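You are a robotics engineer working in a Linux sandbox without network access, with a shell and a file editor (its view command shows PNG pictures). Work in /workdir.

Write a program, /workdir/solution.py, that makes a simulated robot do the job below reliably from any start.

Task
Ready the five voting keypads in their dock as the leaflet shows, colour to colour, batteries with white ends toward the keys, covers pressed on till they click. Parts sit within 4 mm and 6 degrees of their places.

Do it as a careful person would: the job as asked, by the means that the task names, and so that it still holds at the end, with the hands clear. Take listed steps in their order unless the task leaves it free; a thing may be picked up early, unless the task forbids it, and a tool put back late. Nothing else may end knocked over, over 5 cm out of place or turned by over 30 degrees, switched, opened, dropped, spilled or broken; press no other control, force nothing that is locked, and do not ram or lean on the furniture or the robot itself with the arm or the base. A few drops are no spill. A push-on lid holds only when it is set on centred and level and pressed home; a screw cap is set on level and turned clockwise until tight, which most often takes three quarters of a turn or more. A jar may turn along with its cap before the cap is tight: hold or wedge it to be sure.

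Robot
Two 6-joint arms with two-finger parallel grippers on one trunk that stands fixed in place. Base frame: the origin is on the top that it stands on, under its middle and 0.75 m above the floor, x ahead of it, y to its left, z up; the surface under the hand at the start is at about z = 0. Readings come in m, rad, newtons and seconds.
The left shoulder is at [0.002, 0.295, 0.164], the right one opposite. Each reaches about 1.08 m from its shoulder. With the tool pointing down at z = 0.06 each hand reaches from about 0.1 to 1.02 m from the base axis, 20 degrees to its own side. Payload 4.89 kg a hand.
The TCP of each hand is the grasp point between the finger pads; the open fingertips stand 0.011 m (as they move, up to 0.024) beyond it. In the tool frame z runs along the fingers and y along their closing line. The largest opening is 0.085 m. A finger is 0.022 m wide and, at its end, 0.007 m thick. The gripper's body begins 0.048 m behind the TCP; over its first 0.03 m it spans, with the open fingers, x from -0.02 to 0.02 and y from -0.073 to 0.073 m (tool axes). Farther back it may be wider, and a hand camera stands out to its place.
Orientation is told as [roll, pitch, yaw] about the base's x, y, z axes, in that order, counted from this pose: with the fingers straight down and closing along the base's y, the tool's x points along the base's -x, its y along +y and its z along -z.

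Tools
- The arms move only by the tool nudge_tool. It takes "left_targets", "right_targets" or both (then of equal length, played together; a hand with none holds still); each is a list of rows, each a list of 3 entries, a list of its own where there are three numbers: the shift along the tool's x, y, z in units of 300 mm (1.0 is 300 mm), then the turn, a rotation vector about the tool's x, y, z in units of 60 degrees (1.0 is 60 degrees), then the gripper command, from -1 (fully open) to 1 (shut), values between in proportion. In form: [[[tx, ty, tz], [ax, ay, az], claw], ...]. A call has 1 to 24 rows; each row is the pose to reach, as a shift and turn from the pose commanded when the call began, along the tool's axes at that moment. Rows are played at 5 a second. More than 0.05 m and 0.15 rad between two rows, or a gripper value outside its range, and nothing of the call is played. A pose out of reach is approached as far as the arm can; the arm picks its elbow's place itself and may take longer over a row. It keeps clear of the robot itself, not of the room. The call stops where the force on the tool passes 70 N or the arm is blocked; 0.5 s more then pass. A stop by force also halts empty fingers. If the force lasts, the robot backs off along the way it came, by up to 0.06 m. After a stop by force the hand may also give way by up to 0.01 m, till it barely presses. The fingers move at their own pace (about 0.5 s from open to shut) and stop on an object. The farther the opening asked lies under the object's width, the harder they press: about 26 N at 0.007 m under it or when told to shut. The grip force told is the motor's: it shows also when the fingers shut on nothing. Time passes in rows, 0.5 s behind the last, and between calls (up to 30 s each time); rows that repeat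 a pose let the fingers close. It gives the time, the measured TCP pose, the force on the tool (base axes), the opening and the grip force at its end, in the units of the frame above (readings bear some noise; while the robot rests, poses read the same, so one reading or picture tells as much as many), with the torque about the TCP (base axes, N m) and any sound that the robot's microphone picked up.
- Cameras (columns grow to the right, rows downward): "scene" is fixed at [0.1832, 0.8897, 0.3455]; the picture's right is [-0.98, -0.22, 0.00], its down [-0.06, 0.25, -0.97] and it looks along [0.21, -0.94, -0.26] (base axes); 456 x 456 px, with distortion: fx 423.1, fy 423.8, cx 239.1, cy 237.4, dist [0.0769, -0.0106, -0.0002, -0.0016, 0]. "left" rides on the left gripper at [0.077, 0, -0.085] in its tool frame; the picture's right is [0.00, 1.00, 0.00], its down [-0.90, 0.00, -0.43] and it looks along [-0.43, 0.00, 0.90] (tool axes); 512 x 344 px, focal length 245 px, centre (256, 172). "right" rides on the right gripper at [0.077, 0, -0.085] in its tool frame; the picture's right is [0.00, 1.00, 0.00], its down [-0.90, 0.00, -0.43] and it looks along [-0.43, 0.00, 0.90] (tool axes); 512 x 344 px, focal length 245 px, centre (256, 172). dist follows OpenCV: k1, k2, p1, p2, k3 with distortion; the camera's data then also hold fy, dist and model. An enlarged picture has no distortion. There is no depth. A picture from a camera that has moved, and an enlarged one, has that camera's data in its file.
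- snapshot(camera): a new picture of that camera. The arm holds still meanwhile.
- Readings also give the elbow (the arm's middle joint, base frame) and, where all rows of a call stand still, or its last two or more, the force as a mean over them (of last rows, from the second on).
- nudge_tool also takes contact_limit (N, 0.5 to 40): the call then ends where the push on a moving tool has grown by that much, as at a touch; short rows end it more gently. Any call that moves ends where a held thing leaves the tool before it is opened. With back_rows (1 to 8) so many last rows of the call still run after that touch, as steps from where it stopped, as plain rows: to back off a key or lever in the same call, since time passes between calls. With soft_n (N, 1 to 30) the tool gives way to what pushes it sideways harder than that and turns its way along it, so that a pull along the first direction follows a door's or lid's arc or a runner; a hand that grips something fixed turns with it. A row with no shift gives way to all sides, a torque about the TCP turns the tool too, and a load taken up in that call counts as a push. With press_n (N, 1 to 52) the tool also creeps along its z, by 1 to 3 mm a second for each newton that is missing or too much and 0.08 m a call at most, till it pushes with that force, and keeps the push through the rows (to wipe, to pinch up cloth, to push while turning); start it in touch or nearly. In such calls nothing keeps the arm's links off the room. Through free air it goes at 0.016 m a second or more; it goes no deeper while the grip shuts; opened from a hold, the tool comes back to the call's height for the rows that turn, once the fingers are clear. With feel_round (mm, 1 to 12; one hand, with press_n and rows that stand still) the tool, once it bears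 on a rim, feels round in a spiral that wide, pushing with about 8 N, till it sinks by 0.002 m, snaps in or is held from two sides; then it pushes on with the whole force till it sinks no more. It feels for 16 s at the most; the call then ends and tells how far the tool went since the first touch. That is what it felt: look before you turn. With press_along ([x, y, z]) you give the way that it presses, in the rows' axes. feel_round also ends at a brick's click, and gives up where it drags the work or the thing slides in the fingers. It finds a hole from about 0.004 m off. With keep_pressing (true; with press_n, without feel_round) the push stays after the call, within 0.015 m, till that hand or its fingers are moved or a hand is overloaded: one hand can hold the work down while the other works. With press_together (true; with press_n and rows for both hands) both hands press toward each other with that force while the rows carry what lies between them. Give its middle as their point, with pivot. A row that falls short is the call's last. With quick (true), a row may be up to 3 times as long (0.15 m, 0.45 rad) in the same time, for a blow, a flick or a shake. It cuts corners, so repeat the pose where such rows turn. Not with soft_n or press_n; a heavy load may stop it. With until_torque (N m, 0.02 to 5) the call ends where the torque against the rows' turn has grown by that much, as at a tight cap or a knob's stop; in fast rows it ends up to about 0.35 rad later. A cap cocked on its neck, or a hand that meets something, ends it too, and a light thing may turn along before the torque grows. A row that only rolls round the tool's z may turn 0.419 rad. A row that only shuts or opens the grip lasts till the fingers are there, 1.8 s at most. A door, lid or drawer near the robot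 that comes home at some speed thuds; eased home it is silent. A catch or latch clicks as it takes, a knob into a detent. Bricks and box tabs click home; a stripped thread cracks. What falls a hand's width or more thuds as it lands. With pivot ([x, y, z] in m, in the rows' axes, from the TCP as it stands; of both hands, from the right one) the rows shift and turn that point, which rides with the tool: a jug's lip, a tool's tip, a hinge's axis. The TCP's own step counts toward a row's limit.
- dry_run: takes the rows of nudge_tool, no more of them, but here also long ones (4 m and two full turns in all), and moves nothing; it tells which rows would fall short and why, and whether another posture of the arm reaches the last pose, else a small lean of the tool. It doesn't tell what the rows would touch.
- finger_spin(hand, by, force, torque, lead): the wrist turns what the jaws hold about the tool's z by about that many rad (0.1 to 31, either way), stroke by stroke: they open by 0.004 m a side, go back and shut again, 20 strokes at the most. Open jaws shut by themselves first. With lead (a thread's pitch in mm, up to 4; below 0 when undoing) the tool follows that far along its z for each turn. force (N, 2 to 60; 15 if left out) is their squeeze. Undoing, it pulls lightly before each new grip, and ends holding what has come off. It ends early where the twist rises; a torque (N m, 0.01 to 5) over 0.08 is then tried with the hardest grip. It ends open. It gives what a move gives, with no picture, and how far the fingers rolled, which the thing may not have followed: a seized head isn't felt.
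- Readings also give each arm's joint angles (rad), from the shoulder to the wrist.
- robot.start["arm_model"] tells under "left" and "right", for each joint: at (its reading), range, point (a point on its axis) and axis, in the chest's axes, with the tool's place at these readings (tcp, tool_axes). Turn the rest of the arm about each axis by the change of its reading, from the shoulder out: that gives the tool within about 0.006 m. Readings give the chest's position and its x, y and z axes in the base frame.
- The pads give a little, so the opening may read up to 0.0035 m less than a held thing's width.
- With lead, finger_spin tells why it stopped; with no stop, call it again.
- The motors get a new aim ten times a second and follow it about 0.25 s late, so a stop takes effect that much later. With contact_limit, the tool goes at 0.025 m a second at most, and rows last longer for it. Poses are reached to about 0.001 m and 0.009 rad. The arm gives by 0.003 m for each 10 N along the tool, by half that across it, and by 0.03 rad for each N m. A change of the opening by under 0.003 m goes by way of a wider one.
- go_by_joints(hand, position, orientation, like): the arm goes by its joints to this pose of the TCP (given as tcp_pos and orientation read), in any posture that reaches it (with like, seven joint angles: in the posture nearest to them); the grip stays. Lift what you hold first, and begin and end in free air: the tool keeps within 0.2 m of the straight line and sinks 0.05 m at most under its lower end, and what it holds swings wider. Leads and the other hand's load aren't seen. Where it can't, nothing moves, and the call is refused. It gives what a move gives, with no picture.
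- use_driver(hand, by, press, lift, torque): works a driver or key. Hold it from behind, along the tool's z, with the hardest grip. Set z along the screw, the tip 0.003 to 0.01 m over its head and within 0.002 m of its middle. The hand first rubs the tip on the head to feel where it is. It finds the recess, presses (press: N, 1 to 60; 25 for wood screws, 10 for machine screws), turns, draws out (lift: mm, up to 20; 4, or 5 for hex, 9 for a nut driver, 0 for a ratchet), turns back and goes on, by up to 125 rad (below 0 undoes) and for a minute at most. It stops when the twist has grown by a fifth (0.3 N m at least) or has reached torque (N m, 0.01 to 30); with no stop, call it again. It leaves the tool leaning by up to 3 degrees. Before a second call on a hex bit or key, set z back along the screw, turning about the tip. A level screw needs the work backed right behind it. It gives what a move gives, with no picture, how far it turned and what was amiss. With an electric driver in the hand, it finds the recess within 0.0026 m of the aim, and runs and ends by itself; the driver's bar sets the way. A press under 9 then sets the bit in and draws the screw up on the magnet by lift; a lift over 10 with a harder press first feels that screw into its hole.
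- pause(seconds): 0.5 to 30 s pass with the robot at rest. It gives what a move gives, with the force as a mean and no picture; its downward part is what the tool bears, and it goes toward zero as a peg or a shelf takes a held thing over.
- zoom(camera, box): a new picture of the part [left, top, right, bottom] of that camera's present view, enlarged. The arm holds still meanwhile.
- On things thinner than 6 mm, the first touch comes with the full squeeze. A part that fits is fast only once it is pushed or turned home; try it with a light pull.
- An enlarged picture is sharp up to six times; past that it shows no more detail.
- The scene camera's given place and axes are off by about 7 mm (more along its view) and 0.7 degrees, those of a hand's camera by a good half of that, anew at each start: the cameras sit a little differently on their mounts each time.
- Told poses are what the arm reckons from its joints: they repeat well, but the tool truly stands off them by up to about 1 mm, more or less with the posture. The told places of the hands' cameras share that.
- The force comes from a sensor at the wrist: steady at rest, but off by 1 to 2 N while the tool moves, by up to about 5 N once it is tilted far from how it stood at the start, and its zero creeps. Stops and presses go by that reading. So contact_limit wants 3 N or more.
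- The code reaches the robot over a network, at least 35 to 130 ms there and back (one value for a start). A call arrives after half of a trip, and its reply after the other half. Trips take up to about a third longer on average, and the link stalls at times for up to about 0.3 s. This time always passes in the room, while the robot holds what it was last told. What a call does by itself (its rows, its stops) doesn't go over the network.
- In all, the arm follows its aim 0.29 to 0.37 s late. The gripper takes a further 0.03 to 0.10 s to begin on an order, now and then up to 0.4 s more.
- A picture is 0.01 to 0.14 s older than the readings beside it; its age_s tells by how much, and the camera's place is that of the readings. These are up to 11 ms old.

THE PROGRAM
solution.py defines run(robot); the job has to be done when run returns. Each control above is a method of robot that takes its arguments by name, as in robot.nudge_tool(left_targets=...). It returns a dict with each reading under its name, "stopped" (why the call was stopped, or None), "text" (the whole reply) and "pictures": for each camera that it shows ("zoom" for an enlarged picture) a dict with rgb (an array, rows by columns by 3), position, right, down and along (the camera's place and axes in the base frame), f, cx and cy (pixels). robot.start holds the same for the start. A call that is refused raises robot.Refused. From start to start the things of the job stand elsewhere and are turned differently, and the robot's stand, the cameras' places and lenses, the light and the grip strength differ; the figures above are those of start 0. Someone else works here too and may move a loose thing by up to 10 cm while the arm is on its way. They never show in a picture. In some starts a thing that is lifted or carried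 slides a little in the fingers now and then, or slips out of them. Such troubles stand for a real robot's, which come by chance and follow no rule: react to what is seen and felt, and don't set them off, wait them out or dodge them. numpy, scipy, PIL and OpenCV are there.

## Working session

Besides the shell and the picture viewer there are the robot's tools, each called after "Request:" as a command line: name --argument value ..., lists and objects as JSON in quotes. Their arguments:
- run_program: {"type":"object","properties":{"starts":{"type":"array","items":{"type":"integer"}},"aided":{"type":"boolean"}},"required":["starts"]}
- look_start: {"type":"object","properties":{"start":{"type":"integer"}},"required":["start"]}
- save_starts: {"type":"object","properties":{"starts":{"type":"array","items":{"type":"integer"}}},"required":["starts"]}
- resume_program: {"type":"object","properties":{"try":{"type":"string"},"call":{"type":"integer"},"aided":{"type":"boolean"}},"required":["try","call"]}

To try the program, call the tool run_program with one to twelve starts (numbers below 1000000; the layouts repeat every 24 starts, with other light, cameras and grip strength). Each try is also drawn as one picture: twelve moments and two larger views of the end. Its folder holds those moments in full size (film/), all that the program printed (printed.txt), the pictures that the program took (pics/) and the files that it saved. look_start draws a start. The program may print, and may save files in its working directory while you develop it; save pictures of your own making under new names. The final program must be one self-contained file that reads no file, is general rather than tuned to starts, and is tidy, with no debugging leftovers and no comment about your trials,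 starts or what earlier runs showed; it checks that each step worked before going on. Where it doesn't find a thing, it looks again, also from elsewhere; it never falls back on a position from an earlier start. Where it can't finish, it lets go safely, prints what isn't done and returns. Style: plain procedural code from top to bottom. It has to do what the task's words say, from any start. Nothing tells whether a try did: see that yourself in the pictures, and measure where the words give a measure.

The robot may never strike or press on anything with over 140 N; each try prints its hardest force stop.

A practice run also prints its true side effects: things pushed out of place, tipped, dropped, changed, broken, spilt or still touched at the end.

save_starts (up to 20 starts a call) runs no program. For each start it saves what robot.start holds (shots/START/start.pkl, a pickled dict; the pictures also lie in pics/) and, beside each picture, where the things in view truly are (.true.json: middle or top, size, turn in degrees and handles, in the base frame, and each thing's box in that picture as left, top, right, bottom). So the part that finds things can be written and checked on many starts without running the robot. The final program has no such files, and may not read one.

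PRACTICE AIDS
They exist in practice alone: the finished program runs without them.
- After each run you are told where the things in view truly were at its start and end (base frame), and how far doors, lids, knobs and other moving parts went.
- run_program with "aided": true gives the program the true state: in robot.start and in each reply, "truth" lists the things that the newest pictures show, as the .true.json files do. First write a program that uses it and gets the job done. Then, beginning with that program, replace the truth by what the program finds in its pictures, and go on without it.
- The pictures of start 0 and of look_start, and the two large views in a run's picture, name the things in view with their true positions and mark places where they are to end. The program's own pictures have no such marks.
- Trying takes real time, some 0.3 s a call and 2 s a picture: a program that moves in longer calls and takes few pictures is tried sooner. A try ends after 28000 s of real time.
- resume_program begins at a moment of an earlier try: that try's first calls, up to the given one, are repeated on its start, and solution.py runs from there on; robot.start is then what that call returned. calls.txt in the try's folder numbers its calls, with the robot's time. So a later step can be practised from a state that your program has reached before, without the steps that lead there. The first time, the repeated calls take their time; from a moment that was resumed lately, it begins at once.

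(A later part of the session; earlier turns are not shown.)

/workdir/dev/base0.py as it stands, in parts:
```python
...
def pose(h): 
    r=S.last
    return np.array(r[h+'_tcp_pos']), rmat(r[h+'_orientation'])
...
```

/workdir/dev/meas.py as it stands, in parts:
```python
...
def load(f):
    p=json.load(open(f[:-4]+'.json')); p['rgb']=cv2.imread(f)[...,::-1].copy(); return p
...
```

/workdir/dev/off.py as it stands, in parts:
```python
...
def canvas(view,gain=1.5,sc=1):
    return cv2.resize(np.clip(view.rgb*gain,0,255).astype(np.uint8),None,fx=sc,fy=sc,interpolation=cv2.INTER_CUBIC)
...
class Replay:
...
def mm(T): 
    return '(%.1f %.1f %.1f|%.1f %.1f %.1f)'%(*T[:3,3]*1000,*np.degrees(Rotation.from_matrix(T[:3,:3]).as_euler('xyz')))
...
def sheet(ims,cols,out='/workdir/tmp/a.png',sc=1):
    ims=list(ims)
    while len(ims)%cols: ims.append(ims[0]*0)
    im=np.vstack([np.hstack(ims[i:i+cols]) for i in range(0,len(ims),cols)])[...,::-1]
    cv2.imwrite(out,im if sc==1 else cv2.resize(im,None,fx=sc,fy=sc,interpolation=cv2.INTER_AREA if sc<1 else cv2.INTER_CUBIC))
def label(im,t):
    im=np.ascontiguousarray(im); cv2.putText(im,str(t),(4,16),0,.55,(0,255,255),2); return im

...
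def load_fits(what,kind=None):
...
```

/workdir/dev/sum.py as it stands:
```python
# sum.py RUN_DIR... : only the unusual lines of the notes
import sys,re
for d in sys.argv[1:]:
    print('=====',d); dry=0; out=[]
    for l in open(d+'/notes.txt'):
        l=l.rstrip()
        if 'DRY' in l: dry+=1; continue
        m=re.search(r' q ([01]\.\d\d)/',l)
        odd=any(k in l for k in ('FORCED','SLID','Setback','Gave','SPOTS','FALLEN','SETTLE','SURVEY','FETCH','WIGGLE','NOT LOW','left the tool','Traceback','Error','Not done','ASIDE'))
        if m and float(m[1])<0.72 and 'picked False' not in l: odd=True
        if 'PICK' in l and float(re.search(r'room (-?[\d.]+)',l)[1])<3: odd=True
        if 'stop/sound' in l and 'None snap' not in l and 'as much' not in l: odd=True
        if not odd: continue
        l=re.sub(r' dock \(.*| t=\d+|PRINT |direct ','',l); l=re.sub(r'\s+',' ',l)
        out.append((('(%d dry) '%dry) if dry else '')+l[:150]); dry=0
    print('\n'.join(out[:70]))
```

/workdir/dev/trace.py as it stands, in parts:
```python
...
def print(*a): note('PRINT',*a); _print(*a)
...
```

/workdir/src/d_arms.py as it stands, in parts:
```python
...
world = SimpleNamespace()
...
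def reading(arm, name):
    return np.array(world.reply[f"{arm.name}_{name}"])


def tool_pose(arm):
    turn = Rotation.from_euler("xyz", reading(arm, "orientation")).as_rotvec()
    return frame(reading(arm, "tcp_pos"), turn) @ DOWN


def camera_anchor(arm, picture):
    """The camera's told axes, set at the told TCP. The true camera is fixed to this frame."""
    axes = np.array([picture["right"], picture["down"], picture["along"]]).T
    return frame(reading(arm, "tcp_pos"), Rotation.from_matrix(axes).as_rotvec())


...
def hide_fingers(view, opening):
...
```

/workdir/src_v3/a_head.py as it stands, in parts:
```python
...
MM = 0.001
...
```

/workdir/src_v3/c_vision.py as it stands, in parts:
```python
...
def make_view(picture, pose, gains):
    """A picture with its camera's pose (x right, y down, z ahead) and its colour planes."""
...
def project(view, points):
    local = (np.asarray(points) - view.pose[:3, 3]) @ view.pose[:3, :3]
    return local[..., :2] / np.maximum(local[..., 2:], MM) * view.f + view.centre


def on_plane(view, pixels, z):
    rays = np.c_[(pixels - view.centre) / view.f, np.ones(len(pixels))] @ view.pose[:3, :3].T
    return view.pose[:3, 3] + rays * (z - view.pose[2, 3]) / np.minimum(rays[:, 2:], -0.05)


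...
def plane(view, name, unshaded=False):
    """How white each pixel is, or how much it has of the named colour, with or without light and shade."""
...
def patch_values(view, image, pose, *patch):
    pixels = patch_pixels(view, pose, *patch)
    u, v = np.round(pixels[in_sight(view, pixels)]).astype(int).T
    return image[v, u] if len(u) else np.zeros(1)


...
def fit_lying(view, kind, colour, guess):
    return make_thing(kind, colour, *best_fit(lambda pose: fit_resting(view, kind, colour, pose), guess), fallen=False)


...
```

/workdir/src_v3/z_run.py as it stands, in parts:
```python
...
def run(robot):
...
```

```bash
cd /workdir; python3 dev/sum.py runs/026_start{193,194,197,198,200} | grep -v "room 3\.[0-9]" | cut -c1-170; for s in 193 194 200; do grep -B6 -A4 "held up" runs/026_start$s/notes.txt | cut -c1-260; echo; done
```

```text
===== runs/026_start193
(1 dry) [90] stop/sound: stopped in row 9 (left hand): the held thing left the tool; the commanded pose is now the measured one None
[90] Setback: the green keypad slipped out.
[92] SPOTS keypad green [[446.18 315.24 20. ]]
[96] FALLEN keypad green ('(454.3 306.3 21.6|8.7 15.6 -58.3)', '0.85') q 0.85/60
[114] Setback: the green keypad is not where it was.
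[116] SPOTS keypad green [[439.65 286.91 20. ]]
[120] FALLEN keypad green ('(444.9 277.9 4.4|-0.2 3.9 -37.6)', '0.96') q 0.96/60
[154] WIGGLE 0.0015 [0.57 0.1 8.3 ] [-1.9 -2.1 4.8] tipz 20.2
[248] Setback: the battery slipped out.
[249] stop/sound: stopped in row 1 (right hand): the held thing left the tool; the commanded pose is now the measured one None
[249] Setback: the right arm was held up.
[252] SPOTS battery teal [[402.51 -42.94 20. ]]
[256] FALLEN battery teal ('(405.5 -37.1 -1.2|0.0 1.0 75.3)', '1.00') q 1.00/60
[268] stop/sound: stopped in row 11 (right hand): the held thing left the tool; the commanded pose is now the measured one None
[268] Setback: the battery slipped out.
[273] SPOTS battery teal [[ 75.77 -117.15 20. ]]
[279] FALLEN battery teal ('(69.8 -112.7 0.2|0.1 -1.2 129.2)', '0.96') q 0.96/60
[288] Setback: the battery was not gripped.
[291] SPOTS battery teal [[ 59.75 -59.67 20. ]]
[297] FALLEN battery teal ('(54.4 -52.1 0.0|0.0 -1.3 129.2)', '1.00') q 1.00/60
[427] PICK battery -> ('orange', -1) right cost 7.8 room 7.0 FETCH fallen (54.4 -52.1 0.0|0.0 -1.3 129.2) grip (-9.8 0.0 28.5|180.0 11.5 180.0)
[435] ASIDE
[538] PICK blue cover -> ('blue', 0) left cost 9.6 room 7.0 FETCH (191.3 -333.8 3.0|-12.1 2.2 169.9) grip (-12.2 0.0 27.0|180.0 11.5 180.0)
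[554] ASIDE
===== runs/026_start194
[83] Setback: the yellow keypad was not gripped.
[86] SPOTS keypad yellow [[145. 243. 20.]]
[92] FALLEN keypad yellow ('(155.0 247.6 0.3|0.3 0.4 -1.6)', '0.95') q 0.96/60
[144] WIGGLE 0.0015 [0.05 0.75 6.01] [-3.2 -0.1 0.9] tipz 25.9
[145] WIGGLE 0.0025 [-0.13 -0.03 4. ] [-1.6 -0.7 3.2] tipz 21.9
[147] PICK blue keypad -> ('blue', 0) right cost 8.4 room 7.0 FETCH (195.2 355.8 6.3|1.5 4.4 -153.1) grip (7.5 0.0 35.7|180.0 22.9 180.0)
(1 dry) [151] PICK blue keypad -> ('blue', 0) right cost 10.2 room 7.0 FETCH (195.2 355.8 6.3|1.5 4.4 -153.1) grip (7.5 0.0 35.7|180.0 -22.9 -0.0)
(1 dry) [153] PICK blue keypad -> ('blue', 0) right cost 12.2 room 7.0 FETCH (195.2 355.8 6.3|1.5 4.4 -153.1) grip (17.5 0.0 35.7|180.0 22.9 180.0)
(1 dry) [155] PICK blue keypad -> ('blue', 0) right cost 12.5 room 7.0 FETCH (195.2 355.8 6.3|1.5 4.4 -153.1) grip (-20.0 0.0 29.0|180.0 0.0 180.0)
[163] ASIDE
(1 dry) [330] Setback: the battery slipped out.
[332] stop/sound: stopped in row 1 (right hand): the held thing left the tool; the commanded pose is now the measured one None
[332] Setback: the right arm was held up.
[337] SPOTS battery teal [[ 312.32 -298.4 20. ]]
[341] FALLEN battery teal ('(315.6 -294.9 8.7|-0.4 -0.1 45.1)', '0.96') q 0.96/60
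===== runs/026_start197
[87] WIGGLE 0.0015 [0.3 0.5 0.4] [-1. 0. 3.8] tipz 26.1
[88] WIGGLE 0.0025 [ 0.5 -0. 0.2] [-0.9 0.2 3.8] tipz 25.9
[88] NOT LOWERED
[149] WIGGLE 0.0015 [-0.06 -0.02 7.9 ] [-1.5 0. 2.7] tipz 21.3
[217] Setback: the battery was not gripped.
[219] SPOTS battery teal [[ 585. -15. 20. ]
[223] FALLEN battery teal ('(589.0 -17.4 1.0|-0.0 0.6 -15.6)', '1.00') q 1.00/60
[297] PICK battery -> ('green', -1) right cost 7.5 room 7.0 FETCH (574.1 -33.7 -0.0|-0.0 -0.0 152.5) grip (0.0 0.0 23.6|180.0 0.0 -90.0)
[303] ASIDE
[315] stop/sound: stopped in row 9 (right hand): the held thing left the tool; the commanded pose is now the measured one None
[315] Setback: the battery slipped out.
[318] SPOTS battery teal [[453. 53. 20.]
[322] FALLEN battery teal ('(464.8 52.0 0.5|0.0 -0.1 -6.3)', '0.96') q 0.96/60
[357] PICK battery -> ('orange', -1) right cost 8.7 room 5.6 FETCH (532.7 -131.3 -0.0|0.0 -0.0 -174.7) grip (0.0 -9.5 23.6|180.0 0.0 -90.0)
[363] ASIDE
(2 dry) [464] PICK blue cover -> ('blue', 0) left cost 6.8 room 2.1 (187.7 -347.7 -0.4|0.0 -0.0 69.2) grip (10.0 0.0 23.4|180.0 0.0 -0.0)
===== runs/026_start198
[96] WIGGLE 0.0015 [ 0.05 -0.01 8.1 ] [-1.8 0.8 5.7] tipz 20.8
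[115] PICK yellow keypad -> ('yellow', 0) right cost 8.4 room 7.0 FETCH (234.4 483.5 9.5|0.4 0.1 -56.6) grip (14.2 0.0 34.8|180.0 -11.5 180.0)
[129] ASIDE
(1 dry) [342] PICK battery -> ('orange', -1) right cost 7.8 room 5.1 FETCH (514.6 -51.0 -0.0|-0.0 -0.0 -175.7) grip (0.0 2.5 23.6|180.0 0.0 -90.0)
[349] ASIDE
[356] Setback: the battery is not where it was.
[358] SPOTS battery teal [[553.61 -32.83 20. ]]
[362] FALLEN battery teal ('(546.3 -37.8 0.1|0.1 -2.1 -146.1)', '0.78') q 0.82/60
===== runs/026_start200
(1 dry) [287] Setback: the battery slipped out.
[289] stop/sound: stopped in row 1 (right hand): the held thing left the tool; the commanded pose is now the measured one None
[289] Setback: the right arm was held up.
[294] SPOTS battery teal [[ 299. -235. 20.]
[298] FALLEN battery teal ('(294.5 -235.4 8.3|-0.0 0.4 173.0)', '1.00') q 1.00/60
[336] PICK battery -> ('orange', -1) left cost 10.2 room 7.0 FETCH (100.2 -292.4 -0.0|0.0 -0.0 143.4) grip (12.7 0.0 29.2|180.0 -22.9 180.0)
(1 dry) [343] PICK battery -> ('orange', -1) left cost 10.0 room 7.0 FETCH (100.2 -292.4 -0.0|0.0 -0.0 143.4) grip (-0.0 -2.8 25.7|-180.0 14.3 -90.0)
[351] ASIDE
(4 dry) [366] PICK battery -> ('orange', -1) left cost 10.2 room 7.0 FETCH (150.0 -295.0 0.0|0.0 0.0 172.9) grip (-2.8 0.0 28.5|180.0 11.5 180.0)
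(1 dry) [368] PICK battery -> ('orange', -1) left cost 10.5 room 7.0 FETCH (150.0 -295.0 0.0|0.0 0.0 172.9) grip (0.0 0.0 23.6|180.0 0.0 -90.0)
[376] ASIDE
[237]    press 14 [-0.1  0.8  5.8] [-1.9 -0.4 12.9] tipz 25.8 snap
[239] PICK battery -> ('blue', 1) right cost 0.0 room 6.3 direct  (553.2 -137.5 4.3|-0.0 -12.4 155.8) grip (0.0 0.0 26.8|180.0 0.0 180.0) t=370
[245]    felt [ 0.36 -0.43  0.47] [ 0.3 -0.2  0.7] tipz 6.6  
[247]   picked True [ -0.52  -0.17   0.01  -4.21  50.72 -25.31] q 1.00/2 w 14.0
[248] PRINT Setback: the battery slipped out.
[249]    stop/sound: stopped in row 1 (right hand): the held thing left the tool; the commanded pose is now the measured one None
[249] PRINT Setback: the right arm was held up.
[252] REVIEW missing [('battery', 'teal')] dock (289.6 119.5 -0.6|-0.0 0.2 0.0)
[252]  SPOTS battery teal [[402.51 -42.94  20.  ]]
[256]  FALLEN battery teal ('(405.5 -37.1 -1.2|0.0 1.0 75.3)', '1.00') q 1.00/60
[256] PICK battery -> ('blue', 1) right cost 0.0 room 7.0 direct  (32.1 -164.8 -0.0|0.0 0.0 165.3) grip (0.0 0.0 26.8|180.0 0.0 180.0) t=396

[320]    stop/sound: None snap
[320]    press 14 [ 0.6  -0.33  5.7 ] [-2.6 -2.3 13.5] tipz 27.3 snap
[321] PICK battery -> ('green', -1) right cost 0.3 room 7.0 direct  (315.0 -294.3 8.0|0.0 -0.0 47.9) grip (0.0 0.0 28.5|180.0 0.0 180.0) t=510
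[327]    felt [-0.53 -1.08  0.48] [-0.3 -0.1 -0.1] tipz 12.5  
[330] PRINT Setback: the battery slipped out.
[332]    stop/sound: stopped in row 1 (right hand): the held thing left the tool; the commanded pose is now the measured one None
[332] PRINT Setback: the right arm was held up.
[337] REVIEW missing [('battery', 'teal')] dock (340.1 70.5 0.3|0.2 0.1 -0.2)
[337]  SPOTS battery teal [[ 312.32 -298.4    20.  ]]
[341]  FALLEN battery teal ('(315.6 -294.9 8.7|-0.4 -0.1 45.1)', '0.96') q 0.96/60
[341] PICK battery -> ('green', -1) right cost 0.3 room 7.0 direct  (543.7 -317.5 8.0|0.0 -0.0 105.2) grip (0.0 0.0 28.5|180.0 0.0 180.0) t=534

[277]    stop/sound: None snap
[277]    press 14 [-0.12  0.3   5.7 ] [-2.7  0.  12.1] tipz 26.2 snap
[278] PICK battery -> ('green', -1) right cost 0.3 room 7.0 direct  (295.0 -235.8 8.0|0.0 -0.0 173.6) grip (0.0 0.0 28.5|180.0 0.0 180.0) t=427
[284]    felt [ 0.77 -0.1  -0.35] [-0.7  0.1  0.1] tipz 13.4  
[287] PRINT Setback: the battery slipped out.
[289]    stop/sound: stopped in row 1 (right hand): the held thing left the tool; the commanded pose is now the measured one None
[289] PRINT Setback: the right arm was held up.
[294] REVIEW missing [('battery', 'teal')] dock (342.3 23.9 -0.3|0.0 0.2 0.3)
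[294]  SPOTS battery teal [[ 299. -235.   20.]
 [ 307.  -39.   20.]
 [ 313. -115.   20.]]
```

```bash
cd /workdir && sed -n 1,450p src/c_vision.py
```

```text
# ---------------------------------------------------------------- pictures

def make_view(picture, pose, gains):
    """A picture with its camera's pose (x right, y down, z ahead) and its colour planes."""
    view = SimpleNamespace(raw=picture["rgb"], pose=pose, f=picture["f"],
                           centre=np.array([picture["cx"], picture["cy"]]) - 0.5,
                           hidden=np.zeros(picture["rgb"].shape[:2], np.uint8))
    develop(view, gains)
    return view


def develop(view, gains):
    """Work out a view's colours, with these gains against its camera's colour cast."""
    view.rgb, view.planes = cv2.GaussianBlur(np.float32(view.raw * gains), (0, 0), 0.7), {}
    view.hue, view.saturation, view.value = cv2.split(cv2.cvtColor(cv2.GaussianBlur(view.rgb, (0, 0), 0.8),
                                                                   cv2.COLOR_RGB2HSV))


def project(view, points):
    local = (np.asarray(points) - view.pose[:3, 3]) @ view.pose[:3, :3]
    return local[..., :2] / np.maximum(local[..., 2:], MM) * view.f + view.centre


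def on_plane(view, pixels, z):
    rays = np.c_[(pixels - view.centre) / view.f, np.ones(len(pixels))] @ view.pose[:3, :3].T
    return view.pose[:3, 3] + rays * (z - view.pose[2, 3]) / np.minimum(rays[:, 2:], -0.05)


def pixel_size(view, point):
    return np.linalg.norm(point - view.pose[:3, 3]) / view.f


def in_sight(view, pixels, margin=2):
    rows, columns = view.hue.shape
    u, v = np.round(pixels).astype(int).T
    inside = (u >= margin) & (u < columns - margin) & (v >= margin) & (v < rows - margin)
    return inside & (view.hidden[np.clip(v, 0, rows - 1), np.clip(u, 0, columns - 1)] == 0)


def hide(view, points, mask=None):
    """Mark the outline of these points as covered, in the view's own mask or in the given one."""
    outline = np.clip(project(view, points), -5000, 5000).astype(np.int32)
    cv2.fillConvexPoly(view.hidden if mask is None else mask, cv2.convexHull(outline), 1)


def plane(view, name, unshaded=False):
    """How white each pixel is, or how much it has of the named colour, with or without light and shade."""
    if (name, unshaded) not in view.planes:
        if name == "white":
            image = view.rgb.min(axis=2)
        else:
            tint = cv2.cvtColor(np.float32([[[HUES[name][0] % 360, 1, 1]]]), cv2.COLOR_HSV2RGB)[0, 0]
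            tint -= tint.mean()
            image = view.rgb @ (tint / np.linalg.norm(tint)) * (100 / (view.value + 5) if unshaded else 1)
        view.planes[name, unshaded] = image
    return view.planes[name, unshaded]


def sample(image, pixels):
    pixels = np.float32(pixels).reshape(-1, pixels.shape[-2], 2)
    return cv2.remap(image, pixels, None, cv2.INTER_CUBIC, borderMode=cv2.BORDER_REPLICATE)


def colour_mask(view, colour, saturation, breadth=1):
    middle, spread, _ = HUES[colour]
    return ((abs((view.hue - middle + 180) % 360 - 180) < spread * breadth) & (view.saturation > saturation)
            & (view.value * view.saturation > 9))


def patch_pixels(view, pose, x0, x1, y0, y1, z):
    """Where a grid on a flat patch of a part shows in the picture."""
    grid = [(x, y, z) for x in np.linspace(x0, x1, 9) for y in np.linspace(y0, y1, 7)]
    return project(view, carry(pose, grid))


def patch_values(view, image, pose, *patch):
    pixels = patch_pixels(view, pose, *patch)
    u, v = np.round(pixels[in_sight(view, pixels)]).astype(int).T
    return image[v, u] if len(u) else np.zeros(1)


# ---------------------------------------------------------------- fitting outlines to edges

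def rectangle(shade, x0, x1, y0, y1, z, sides="xXyY", hole=False):
    """Points on a rectangle's sides (given in mm), their tangents, and the way into the shade."""
    ends = {"x": ((x0, y0), (x0, y1), (1, 0)), "X": ((x1, y0), (x1, y1), (-1, 0)),
            "y": ((x0, y0), (x1, y0), (0, 1)), "Y": ((x0, y1), (x1, y1), (0, -1))}
    rows = []
    for start, end, inward in (np.array(ends[side], float) for side in sides):
        length = np.linalg.norm(end - start)
        tangent = (end - start) / length
        for along in np.linspace(2.2, length - 2.2, int(np.clip(length / 3, 3, 16))):
            rows.append([*(start + tangent * along) * MM, z * MM, *tangent, 0, *(-inward if hole else inward), 0])
    return shade, np.array(rows)


def dock_edges():
    return [rectangle(colour, TAG_X / MM - 7.35, TAG_X / MM + 7.35, y / MM - 25, y / MM + 25, 18.2)
            for colour, y in BAY_Y.items()]


def bay_edges():
    return [rectangle("white", BAY_X / MM - 69, BAY_X / MM + 69, y / MM - 25.9, y / MM + 25.9, 18, hole=True)
            for y in BAY_Y.values()]


def keypad_edges(colour):
    keys = [rectangle("white", x, x + 10.15, y, y + 16.1, 27) for x in (5.75, 20.27, 34.8) for y in (-18.05, 1.95)]
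    return keys + [rectangle("white", 49.2, 62.5, -18.15, 18.15, 26.55),
                   rectangle(colour, 0, 67.7, -24.7, 24.7, 25, "XyY"),
                   rectangle(colour, -60, -8.25, -17.05, 17.05, 19.1, hole=True),
                   rectangle(colour, -67.9, 0, -24.9, 24.9, 14.35, "xyY")]


def cover_edges(colour, eye):
    """The outline as it shows from eye, a point in the cover's frame: the foot of near sides, the top of far ones."""
    outs = np.outer(eye[:2] / SIZE["cover"][:2], (-1, 1)).flat
    return [rectangle(colour, -31.8, 31.8, -24.8, 24.8, 0.2 if out > 0.5 else 10.3, side)
            for side, out in zip("xXyY", outs)]


def battery_edges(eye):
    """The teal sleeve and the start of the white end as they show from eye, a point in the battery's frame."""
    axis = np.array([0, 0, BATTERY_R])
    sight = (eye - axis)[1:]
    facing, half = np.arctan2(sight[1], sight[0]), np.arccos(BATTERY_R / np.linalg.norm(sight))

    def out(angle):
        return np.array([0, np.cos(angle), np.sin(angle)])

    def ring(x, radius, middle, count):
        return [[*(axis + out(angle) * radius + (x, 0, 0)), *out(angle + np.pi / 2), 1, 0, 0]
                for angle in middle + np.linspace(-0.8, 0.8, count)]

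    sides = [[*(axis + out(angle) * BATTERY_R + (x, 0, 0)), 1, 0, 0, *-out(angle)]
             for angle in (facing - half, facing + half) for x in np.linspace(-22, 9.5, 14) * MM]
    foot = ring(-24.8 * MM, 6.5 * MM, facing + (np.pi if eye[0] < -25 * MM else 0), 7)
    return [("teal", np.array(sides + foot)), ("white", np.array(ring(WHITE_FROM, 7.3 * MM, facing, 14)))]


def edges_of(kind, colour, view, pose):
    eye = carry(np.linalg.inv(pose), view.pose[:3, 3])
    if kind == "battery":
        return battery_edges(eye)
    if kind == "keypad":
        return keypad_edges(colour)
    if kind == "cover":
        return cover_edges(colour, eye)
    return dock_edges() + (bay_edges() if kind == "empty dock" else [])


def match_edges(view, pose, edges, reach, unshaded=False):
    """Seek each edge point up to reach from where the pose puts it.

    Returns the points that were found, their pixels, their normals, and how many were in sight.
    """
    radius = max(reach / pixel_size(view, pose[:3, 3]), 1.8)
    steps = np.arange(-radius - 1.5, radius + 1.6, 0.5)
    found, looked = [np.zeros((0, 7))], 0
    for shade, rows in edges:
        points = rows[:, :3]
        pixels = project(view, carry(pose, points))
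        tangent = project(view, carry(pose, points + rows[:, 3:6] * 0.1 * MM)) - pixels
        inward = project(view, carry(pose, points + rows[:, 6:9] * 0.1 * MM)) - pixels
        tangent /= np.linalg.norm(tangent, axis=1, keepdims=True) + 1e-12
        normal = tangent[:, ::-1] * (1, -1)
        normal *= np.where((normal * inward).sum(axis=1, keepdims=True) < 0, -1, 1)
        across = pixels[:, None] + normal[:, None] * steps[:, None]
        image = plane(view, shade, unshaded)
        profile = np.mean([sample(image, across + tangent[:, None] * k) for k in (-1.5, 0, 1.5)], axis=0)
        slope, at = profile[:, 2:] - profile[:, :-2], steps[1:-1]
        peaks = (slope[:, 1:-1] >= slope[:, :-2]) & (slope[:, 1:-1] > slope[:, 2:])
        score = np.where(peaks, slope[:, 1:-1], 0) * np.exp(-0.5 * (at[1:-1] / radius) ** 2)
        best, each = score.argmax(axis=1) + 1, np.arange(len(points))
        before, peak, after = (slope[each, best + k] for k in (-1, 0, 1))
        place = at[best] + 0.25 * (before - after) / np.minimum(before - 2 * peak + after, -1e-6)
        seen = in_sight(view, pixels, 4)
        good = seen & (score.max(axis=1) > 1.2)
        found.append(np.c_[points, pixels + normal * place[:, None], normal][good])
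        looked += seen.sum()
    found = np.vstack(found)
    return found[:, :3], found[:, 3:5], found[:, 5:], looked


def edge_gaps(view, pose, match):
    """How far each found edge lies from the model's, in pixels."""
    points, pixels, normals, _ = match
    return ((project(view, carry(pose, points)) - pixels) * normals).sum(axis=1)


def robust_gaps(views, pose, matches, scales):
    """All gaps in units of their scale, with the wide ones toned down."""
    gaps = np.concatenate([edge_gaps(view, pose, match) / scale for view, match, scale in zip(views, matches, scales)])
    return np.sign(gaps) * np.sqrt(np.log1p(gaps ** 2))


def agreement(view, pose, match):
    """The share of the edge points in sight that lie on an edge of the picture."""
    near = max(0.35 * MM / pixel_size(view, pose[:3, 3]), 0.8)
    return (abs(edge_gaps(view, pose, match)) < near).sum() / max(match[3], 25)


def fit_pose(views, kind, colour, guess, slack, reach=3 * MM):
    """Refine a thing's pose on the edges in views; returns it with its worst agreement.

    slack tells how far the guess may be off, along and about the thing's own axes.
    """
    pivot = guess @ frame((0, 0, SIZE[kind.split()[-1]][2] / 2))
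    back = np.linalg.inv(pivot) @ guess
    slack, step, pose = np.asarray(slack), np.zeros(6), guess
    for share in (1, 0.7, 0.4, 0.25, 0.15):
        unshaded = kind in ("battery", "cover") and share > 0.3
        matches = [match_edges(view, pose, edges_of(kind, colour, view, pose), reach * share, unshaded)
                   for view in views]
        scales = [max(0.25 * reach * share / pixel_size(view, pose[:3, 3]), 0.5) for view in views]

        def misfit(trial):
            return np.r_[robust_gaps(views, shifted(pivot, trial * slack) @ back, matches, scales), trial]

        step = least_squares(misfit, step, method="lm", max_nfev=120).x
        pose = shifted(pivot, step * slack) @ back
    return pose, min(agreement(view, pose, match) for view, match in zip(views, matches))


# ---------------------------------------------------------------- finding things

def blobs(view, colour):
    """Outlines of the patches of a colour that lie wholly in sight, from bold to pale cuts."""
    for saturation in HUES[colour][2]:
        mask = colour_mask(view, colour, saturation).astype(np.uint8)
        mask = cv2.morphologyEx(mask, cv2.MORPH_CLOSE, np.ones((3, 3), np.uint8))
        mask = cv2.morphologyEx(mask, cv2.MORPH_OPEN, np.ones((3, 3), np.uint8))
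        for contour in cv2.findContours(mask, cv2.RETR_EXTERNAL, cv2.CHAIN_APPROX_NONE)[0]:
            if len(contour) > 30 and in_sight(view, contour[:, 0], 1).mean() > 0.97:
                yield cv2.convexHull(contour)[:, 0].astype(float)


def ground_rectangle(view, outline, z):
    """Middle, length, width and heading of the rectangle round an outline laid onto height z."""
    middle, (length, width), degrees = cv2.minAreaRect(np.float32(on_plane(view, outline, z)[:, :2]))
    if length < width:
        length, width, degrees = width, length, degrees + 90
    return np.array(middle), length, width, np.radians(degrees)


def fit_outline(view, outline, points, guess):
    """Slide and turn a solid until its silhouette matches an outline; returns pose and misfit."""
    angles = np.linspace(0, 2 * np.pi, 24, endpoint=False)
    ways = np.array([np.cos(angles), np.sin(angles)])
    extent = (outline @ ways).max(axis=0) + 0.5
    scale = pixel_size(view, guess[:3, 3]) / MM

    def pose_at(step):
        return guess @ level(*step[:3] * MM, step[3] / 50)

    def misfit(step):
        return np.r_[((project(view, carry(pose_at(step), points)) @ ways).max(axis=0) - extent) * scale, step[2] / 3]

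    best = least_squares(misfit, np.zeros(4), method="lm", max_nfev=60)
    return pose_at(best.x), np.sqrt(np.mean(best.fun ** 2)) * MM


def whiteness(view, pose, *patch):
    return np.mean(patch_values(view, plane(view, "white"), pose, *np.array(patch) * MM))


def guess_battery(view, outline):
    middle, length, width, yaw = ground_rectangle(view, outline, 0.011)
    if not (0.029 < length < 0.052 and 0.009 < width < 0.021):
        return []
    return [level(*middle, 0.004, yaw + flip) @ frame((6.6 * MM, 0, 0)) for flip in (0, np.pi)]


def guess_box(view, outline):
    """Kind and rough pose of a keypad or cover with this outline, if it is one."""
    middle, length, width, yaw = ground_rectangle(view, outline, 0.015)
    if 0.115 < length < 0.18 and 0.04 < width < 0.09:
        poses = [level(*middle, 0.003, yaw + flip) for flip in (0, np.pi)]
        kind, poses = "keypad", [max(poses, key=lambda pose: whiteness(view, pose, 10, 60, -15, 15, 26))]
    elif 0.052 < length < 0.09 and 0.04 < width < 0.075:
        kind, poses = "cover", [level(*middle, 0.003, yaw + flip) for flip in (0, np.pi / 2)]
    else:
        return None, None
    pose, misfit = min((fit_outline(view, outline, corners(kind), pose) for pose in poses), key=lambda fit: fit[1])
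    return (kind, pose) if misfit < 3.5 * MM else (None, None)


def white_end_shows(view, pose):
    """How much more the +x end of a battery looks like a white cap than the ground behind it."""
    white = plane(view, "white")

    def capped(middle):
        cap, left, right = (np.median(patch_values(view, white, pose, *np.array([middle - 3, middle + 3, *rest]) * MM))
                            for rest in ((-2.5, 2.5, 13.5), (8, 9.5, 7), (-9.5, -8, 7)))
        return (2 * cap - min(left, right)) / (np.median(white) + 10)

    return capped(17.5) - capped(-31)


def resting(kind, pose):
    """How a thing at this place lies on the table and the boards, and whether it may be tipped over an edge."""
    flat = level(*carry(pose, (0, 0, SIZE[kind][2] / 2))[:2], 0, yaw_of(pose))
    half_x, half_y, height = SIZE[kind] / (2, 2, 1)
    across = [0] if kind == "battery" else np.linspace(-half_y, half_y, 13)
    base = np.array([(x, y, 0) for x in np.linspace(-half_x, half_x, 33) for y in across])
    prisms = np.array([TABLE] + [[*board[:6], BOARD_Z] for board in world.boards])
    ground = np.where(level_gaps(carry(flat, base), prisms) < 0, prisms[:, 6:], 0).max(axis=0)
    if ground[(abs(base[:, :2]) <= (0.4 * half_x, 0.4 * half_y)).all(axis=1)].min() == ground.max():
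        return raised(flat, ground.max()), False
    weight_x = 8 * MM if kind == "keypad" else 0
    slopes = (-0.35, 0.35), (0, 0) if kind == "battery" else (-0.35, 0.35)
    z, rise_x, rise_y = linprog((1, weight_x, 0), -np.c_[np.ones(len(base)), base[:, :2]], -ground,
                                bounds=((0, None), *slopes)).x
    return flat @ frame((0, 0, z + height / 2), (rise_y, -rise_x, 0)) @ frame((0, 0, -height / 2)), True


def make_thing(kind, colour, pose, quality, fallen):
    """A part on the table. A fallen one may lie askew or on top of others."""
    return SimpleNamespace(kind=kind, colour=colour, pose=pose, quality=quality, fallen=fallen, seated=False)


def fit_resting(view, kind, colour, pose):
    """Fit a loose thing to a view, taking its height and slope from what it lies on."""
    for reach in (5 * MM, 2 * MM):
        middle = carry(pose, (0, 0, SIZE[kind][2] / 2))
        pose, tipped = resting(kind, pose)
        sight = middle - view.pose[:3, 3]
        pose[:2, 3] += sight[:2] / sight[2] * (pose[2, 3] + SIZE[kind][2] / 2 - middle[2])
        height, slope = (1.2 * MM, 0.05) if tipped else (0.5 * MM, 0.003)
        slack = (1e-4, 1e-4, slope, 0.15) if kind == "battery" else (height, slope, slope, 0.1)
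        pose, quality = fit_pose([view], kind, colour, pose, (4 * MM, 4 * MM, *slack), reach)
    return pose, quality


def best_fit(fit, guess):
    """The best of a fit's results from guess and from beside it, since shading can pass for an end of a part."""
    best = fit(guess)
    for x, y in ((3, 0), (-3, 0), (0, 2), (0, -2)):
        if 0.4 < best[1] < 0.88:
            best = max(best, fit(best[0] @ frame((x * MM, y * MM, 0))), key=lambda result: result[1])
    return best


def fit_lying(view, kind, colour, guess):
    return make_thing(kind, colour, *best_fit(lambda pose: fit_resting(view, kind, colour, pose), guess), fallen=False)


def plausible(view, kind, colour, pose):
    """Whether a fitted part is coloured where it should be, and a battery white at the right end."""
    (length, width), middle = PATCH[kind]
    x0, x1 = (-0.066, -0.003) if kind == "keypad" else (middle - 0.42 * length, middle + 0.42 * length)
    coloured = colour_mask(view, colour, 0.8 * HUES[colour][2][2])
    filled = patch_values(view, coloured, pose, x0, x1, -0.35 * width, 0.35 * width, 0.75 * SIZE[kind][2]).mean()
    return filled > (0.25 if kind == "keypad" else 0.8) and (kind != "battery" or white_end_shows(view, pose) > 0)


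def things_in(view):
    """All keypads, covers and batteries that lie wholly in the view."""
    things = []
    for colour in HUES:
        for outline in blobs(view, colour):
            if colour == "teal":
                kind, poses = "battery", guess_battery(view, outline)
                pose = max(poses, key=lambda pose: white_end_shows(view, pose), default=None)
            else:
                kind, pose = guess_box(view, outline)
            if pose is None or any(thing.kind == kind and thing.quality > 0.8 and
                                   overlap(thing, make_thing(kind, colour, pose, 0, False)) for thing in things):
                continue
            thing = fit_lying(view, kind, colour, pose)
            if thing.quality > 0.5 and plausible(view, kind, colour, thing.pose):
                things.append(thing)
    return distinct(things)


def overlap(a, b):
    """Whether two sightings of one colour take up the same place."""
    middles = [carry(thing.pose, (PATCH[thing.kind][1], 0, SIZE[thing.kind][2] / 2)) for thing in (a, b)]
    return a.colour == b.colour and np.linalg.norm(middles[0] - middles[1]) < (0.0115 if a.kind == "battery" else 0.05)


def distinct(things):
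    """Of several sightings of one thing, keep the best. Half a keypad can pass for a cover."""
    kept = []
    for thing in sorted(things, key=lambda thing: (thing.kind != "keypad", -thing.quality)):
        if not any(overlap(thing, other) or (thing.kind != "battery" and name_of(thing) == name_of(other))
                   for other in kept):
            kept.append(thing)
    return kept


def name_of(thing):
    return "battery" if thing.kind == "battery" else f"{thing.colour} {thing.kind}"


def from_above(view, image, chart, z):
    """An image laid onto the level plane at height z, and where on that chart the view sees the plane."""
    steps = (np.arange(chart.count) - (chart.count - 1) / 2) * chart.cell
    x, y = np.meshgrid(steps + chart.middle[0], steps + chart.middle[1])
    pixels = project(view, np.c_[x.ravel(), y.ravel(), np.full(x.size, z)])
    shown, laid = in_sight(view, pixels), np.zeros(x.size, np.float32)
    u, v = np.round(pixels[shown]).astype(int).T
    laid[shown] = image[v, u]
    return laid.reshape(x.shape), shown.reshape(x.shape)


def best_rectangle(scores, chart, size, rim=0.0):
    """The rectangle that covers the highest scores on a chart, with low ones in a rim round it.

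    Returns its merit, its mean score, its pose, and its corners on the chart.
    """
    centre = (chart.count - 1) / 2

    def best_at(degrees):
        turn = cv2.getRotationMatrix2D((centre, centre), degrees, 1)
        turned = cv2.warpAffine(scores, turn, scores.shape)
        inner, outer = (cv2.blur(turned, tuple(int((side + extra) / chart.cell) | 1 for side in size))
                        for extra in (0, 2 * rim))
        _, merit, _, place = cv2.minMaxLoc(2 * inner - outer)
        return merit, inner[place[::-1]], degrees, tuple(cv2.invertAffineTransform(turn) @ (*place, 1))

    rough = max(best_at(degrees) for degrees in range(-90, 90, 5))[2]
    merit, mean, degrees, place = max(best_at(rough + change) for change in np.arange(-3, 3.1, 0.75))
    pose = level(*chart.middle + (np.array(place) - centre) * chart.cell, 0, np.radians(degrees))
    return merit, mean, pose, np.int32(cv2.boxPoints((place, np.array(size) / chart.cell, degrees)))


def dock_in(views):
    """The dock's rough pose from the row of its colour tags, or None."""
    tags = []
    for view in views:
        for colour in COLOURS:
            for outline in blobs(view, colour):
                middle, length, width, yaw = ground_rectangle(view, outline, SIZE["dock"][2])
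                if 0.042 < length < 0.058 and 0.007 < width < 0.021:
                    tags.append((colour, middle, yaw))
    best, best_count = None, 2
    for first, second in ((a, b) for a in tags for b in tags if BAY_Y[a[0]] > BAY_Y[b[0]]):
        across = first[1] - second[1]
        if abs(np.linalg.norm(across) - BAY_Y[first[0]] + BAY_Y[second[0]]) > 0.01:
            continue
        pose = level(*first[1], 0, np.arctan2(-across[0], across[1])) @ frame((-TAG_X, -BAY_Y[first[0]], 0))
        count = len({colour for colour, middle, yaw in tags if abs(np.cos(yaw - yaw_of(pose))) < 0.25
                     and np.linalg.norm(carry(pose, (TAG_X, BAY_Y[colour], 0))[:2] - middle) < 0.009})
        count += np.linalg.norm(across) * (count > 2)
        if count > best_count:
            best, best_count = pose, count
    return best
```

```bash
cd /workdir && grep -n "SPOTS\|FALLEN\|Setback\|SURVEY" runs/022_start168/notes.txt | sed -n 1,30p | cut -c1-150; cat show.py dev/logger.py | head -60
```

```text
39:[139] PRINT Setback: the battery slipped out.
41:[143]  SPOTS battery teal [[493.1  -89.97  20.  ]]
42:[147]  FALLEN battery teal ('(488.0 -90.7 17.7|0.5 -4.1 -168.8)', '0.86') q 0.86/60
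47:[154]  SPOTS battery teal [[537. -87.  20.]]
48:[158]  FALLEN battery teal ('(526.5 -87.1 18.2|-0.6 0.6 -173.8)', '0.69') q 0.86/60
60:[186] PRINT Setback: the battery was not gripped.
62:[189]  SPOTS battery teal [[ 67.02 -15.92  20.  ]]
63:[195]  FALLEN battery teal None q 0.03/60
65:[198]  SPOTS battery teal [[ 497. -133.   20.]]
66:[202]  FALLEN battery teal None q 0.76/60
107:[298] PRINT Setback: the battery slipped out.
109:[302]  SPOTS battery teal [[421. -91.  20.]]
110:[306]  FALLEN battery teal ('(410.0 -92.5 17.2|-0.0 -1.3 -171.1)', '0.71') q 0.71/60
111:[306]  SPOTS battery teal []
113:[308]  SPOTS battery teal []
118:[316]  SPOTS battery teal [[417. -93.  20.]]
119:[320]  FALLEN battery teal ('(414.8 -92.9 17.9|-0.0 -3.0 -172.4)', '0.69') q 0.69/60
120:[320]  SPOTS battery teal []
122:[322]  SPOTS battery teal [[489. -59.  20.]]
123:[326]  FALLEN battery teal None q 0.71/60
128:[332]  SPOTS battery teal [[427. -91.  20.]]
129:[336]  FALLEN battery teal ('(415.8 -93.0 17.0|0.1 -2.6 -172.1)', '0.71') q 0.71/60
130:[336]  SPOTS battery teal []
132:[338]  SPOTS battery teal []
137:[349]  SPOTS battery teal [[427. -91.  20.]]
138:[353]  FALLEN battery teal ('(417.1 -91.9 18.0|-0.3 -0.9 -171.6)', '0.73') q 0.73/60
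139:[353]  SPOTS battery teal []
141:[355]  SPOTS battery teal []
146:[361]  SPOTS battery teal [[421. -91.  20.]]
147:[365]  FALLEN battery teal ('(418.2 -91.7 17.9|0.4 -0.6 -171.6)', '0.71') q 0.76/60
# show.py RUN_DIR cols scale call-indices|a:b
exec(open('/workdir/dev/off.py').read())
P=pics(sys.argv[1]); want=[]
for a in sys.argv[4:]:
    want+=list(range(*map(int,a.split(':')))) if ':' in a else [int(a)]
sheet([label(np.clip(p['rgb']*(125/p['rgb'].mean()),0,255).astype(np.uint8),i) for i,p in P if i in want or not want],int(sys.argv[2]),sc=float(sys.argv[3]))


# ======== dev only
import pickle, time, traceback, sys
np.set_printoptions(precision=2, suppress=True, linewidth=200)
LOG=[]; NOTES=[]
def note(*a):
    s=' '.join(str(x) for x in a); NOTES.append('[%d] '%len(LOG)+s)
def mm(T): 
    return '(%.1f %.1f %.1f|%.1f %.1f %.1f)'%(*T[:3,3]*1000,*np.degrees(Rotation.from_matrix(T[:3,:3]).as_euler('xyz')))
class Proxy:
    def __init__(s,r): s._r=r; s.start=r.start; s.Refused=r.Refused
    def __getattr__(s,n):
        f=getattr(s._r,n)
        def g(**k):
            r=f(**k); LOG.append((n,k,r))
            if r.get('heard') or (r.get('stopped') and 'as much as was asked' not in r['stopped']):
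                note('   stop/sound:',r['stopped'],r.get('heard'))
            return r
        return g
def logged(main):
    def run(robot):
        t=time.time()
        try: main(Proxy(robot))
        except Exception: note(traceback.format_exc()); print(traceback.format_exc()[-600:])
        finally:
            pickle.dump((robot.start,LOG),open('log.pkl','wb')); open('notes.txt','w').write('\n'.join(NOTES)+'\n')
            print('real %.0f s, calls %d'%(time.time()-t,len(LOG)))
    return run
```

```bash
cd /workdir && cat > tmp/m1.py <<'E'
exec(open('/workdir/dev/off.py').read()); exec(open('/workdir/src/z_run.py').read())
R=Replay('runs/022_start168',100)
try: run(R)
except End as e: print('end',e,R.i)
def view_at(i,arm):
    n,k,r=R.log[i]; 
    j=i
    while '%s_tcp_pos'%arm.name not in R.log[j][2]: j-=1
    world.reply=R.log[j][2]; p=list(r['pictures'].values())[0]
    v=make_view(p,camera_anchor(arm,p)@arm.eye,arm.gains); v.tool=tool_pose(arm); hide_fingers(v,float(reading(arm,'grip_width'))); return v
V={}
for i,(n,k,r) in enumerate(R.log):
    if n in('zoom','snapshot') and 178<=i<=196:
        V[i]=view_at(i,[a for a in world.arms if a.name==k['camera']][0]); print(i,k,mm(V[i].tool),V[i].pose[:3,3]*1000)
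w={k:v for k,v in vars(world).items() if k not in('robot','reply','grips')}
pickle.dump((w,V),open('tmp/w168.pkl','wb'))
ims=[]
for i,v in V.items():
    im=canvas(v,125/v.rgb.mean(),1)
    for z,col in((0,(255,0,255)),(0.01,(0,255,0)),(0.02,(255,255,0))):
        for q in project(v,[(0.05*np.cos(a),0.05*np.sin(a),z) for a in np.linspace(0,6.28,60)]): cv2.circle(im,tuple(np.round(q).astype(int).tolist()),1,col,-1)
    ims.append(label(im,i))
sheet(ims,2)
E
OMP_NUM_THREADS=1 timeout 500 python3 tmp/m1.py
```

```text
end diverged at 55: nudge_tool vs dry_run 56
179 {'camera': 'left', 'box': [168, 97, 348, 218]} (141.0 -14.2 97.0|-179.8 0.1 128.4) [ 90.632  48.994 188.643]
188 {'camera': 'left', 'box': [85, 0, 445, 241]} (172.2 -65.8 318.0|-179.9 -8.4 118.7) [140.123  -7.664 420.568]
191 {'camera': 'left', 'box': [128, 0, 393, 178]} (88.9 -76.7 128.3|-179.6 -8.4 109.1) [ 67.334 -14.045 230.956]
194 {'camera': 'left', 'box': [133, 19, 376, 183]} (100.6 -111.0 94.9|-179.5 -31.2 108.6) [ 94.092 -90.686 215.208]
```

View /workdir/tmp/a.png

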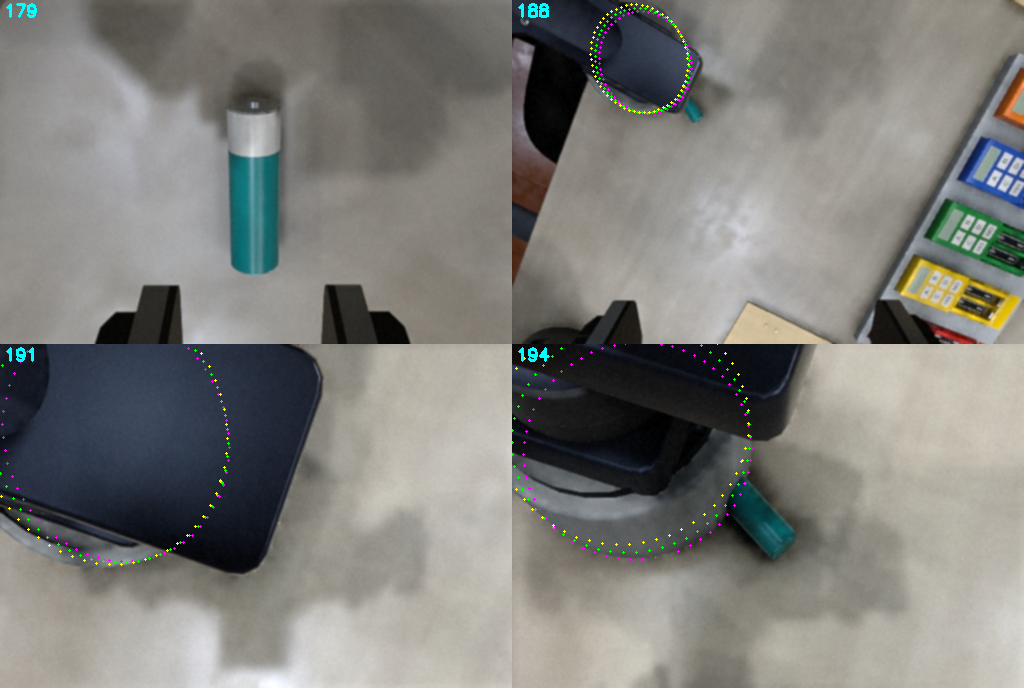

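```bash
cd /workdir && cat > tmp/m2.py <<'E'
exec(open('/workdir/dev/off.py').read())
w,V=pickle.load(open('tmp/w168.pkl','rb')); vars(world).update(w)
def tri(obs):
    return least_squares(lambda p:np.concatenate([project(V[i],p/1000)-px for i,px in obs.items()]),[40,0,80.])
for name,obs in dict(B={188:(686-512,109),191:(256,570-344),194:(800-512,352-344)},B2={188:(686-512,109),191:(256,570-344)},A={188:(702-512,62),191:(321,368-344)}).items():
    r=tri(obs); print(name,r.x,r.fun)
for z in (0.06,0.08,0.1,0.12): print(z,on_plane(V[194],np.array([(772-512,438-344),(660-512,493-344),(780-512,400-344)]),z)*1000)
print(on_plane(V[194],np.array([(787-512,549-344),(737-512,494-344)]),0.007)*1000)
print([a.foot for a in world.arms])
E
OMP_NUM_THREADS=1 timeout 500 python3 tmp/m2.py; ls runs/026_start193/; python3 - <<'E'
import cv2,numpy as np
a=cv2.imread('/workdir/start0/pics/000_scene.png'); print(a.shape)
E
```

```text
B [ 74.519 -21.166 118.354] [-10.287   0.822  12.257  -1.172  -8.065   0.843]
B2 [ 73.459 -24.281  81.912] [-4.123  6.174  1.021 -2.274]
A [ 71.951  25.389 102.323] [-1.244 -5.906  0.674  1.628]
0.06 [[ 65.789  -8.567  60.   ]
 [ 38.17  -36.81   60.   ]
 [ 64.163   4.294  60.   ]]
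0.08 [[ 69.436 -19.148  80.   ]
 [ 45.376 -43.752  80.   ]
 [ 68.02   -7.945  80.   ]]
0.1 [[ 73.083 -29.73  100.   ]
 [ 52.582 -50.695 100.   ]
 [ 71.876 -20.184 100.   ]]
0.12 [[ 76.73  -40.312 120.   ]
 [ 59.788 -57.637 120.   ]
 [ 75.733 -32.423 120.   ]]
[[ 77.464 -24.465   7.   ]
 [ 50.012  -8.581   7.   ]]
[array([0.06, 0.42]), array([ 0.06, -0.42])]
calls.txt
film
film.png
log.pkl
notes.txt
pics
printed.txt
solution.py
(456, 456, 3)
```

```bash
cd /workdir && python3 show.py runs/026_start193 3 0.7 270:299 427:430
```

```text
(no output)
```

View /workdir/tmp/a.png

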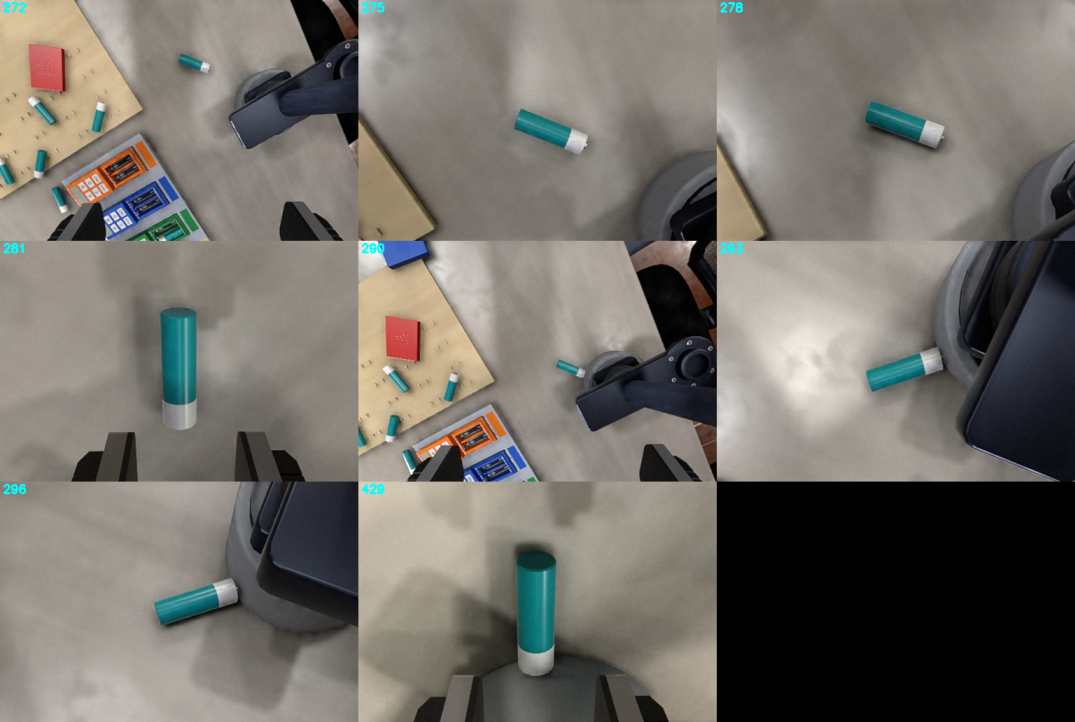

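```bash
cd /workdir && cat > tmp/m3.py <<'E'
exec(open('/workdir/dev/off.py').read())
import os
rows=[]
def capped(view,pose,middle):
    white=plane(view,'white')
    cap, left, right = (np.median(patch_values(view, white, pose, *np.array([middle - 3, middle + 3, *rest]) * MM))
                            for rest in ((-2.5, 2.5, 13.5), (8, 9.5, 7), (-9.5, -8, 7)))
    return (2 * cap - min(left, right)) / (np.median(white) + 10)
by={}
for r,v,t in load_fits('hover','battery'):
    f=fit_lying(v,'battery','teal',t.pose)
    if f.quality>0.8: by.setdefault(r['run'],[]).append((capped(v,f.pose,17.5),capped(v,f.pose,-31)))
for k,a in by.items():
    a=np.array(a); print(k,len(a),'cap %.2f..%.2f  bare %.2f..%.2f'%(a[:,0].min(),a[:,0].max(),a[:,1].min(),a[:,1].max()))
E
OMP_NUM_THREADS=1 timeout 550 python3 tmp/m3.py
```

```text
016_start73 10 cap 1.23..2.64  bare -0.05..0.90
016_start95 10 cap 1.44..2.35  bare -0.07..0.73
017_start74 13 cap 1.70..2.62  bare -0.15..1.08
017_start81 16 cap 1.11..3.14  bare -0.02..2.27
018_start100 10 cap 1.63..2.90  bare -0.02..1.29
018_start102 10 cap 1.60..2.37  bare -0.22..1.24
018_start103 11 cap 1.49..2.63  bare -0.03..1.11
018_start104 13 cap 1.69..2.55  bare 0.12..0.97
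018_start107 10 cap 1.50..2.35  bare 0.34..0.89
018_start109 10 cap 1.45..2.51  bare 0.26..1.76
018_start113 11 cap 1.74..2.82  bare -0.68..0.91
018_start116 10 cap 2.05..2.47  bare 0.23..0.77
018_start117 15 cap 0.71..2.45  bare -0.24..2.04
018_start96 10 cap 1.56..3.20  bare 0.11..1.18
018_start99 11 cap 1.40..2.45  bare 0.33..0.90
019_start125 11 cap 1.57..2.48  bare 0.09..1.30
019_start141 11 cap 1.77..2.57  bare -0.10..1.46
```

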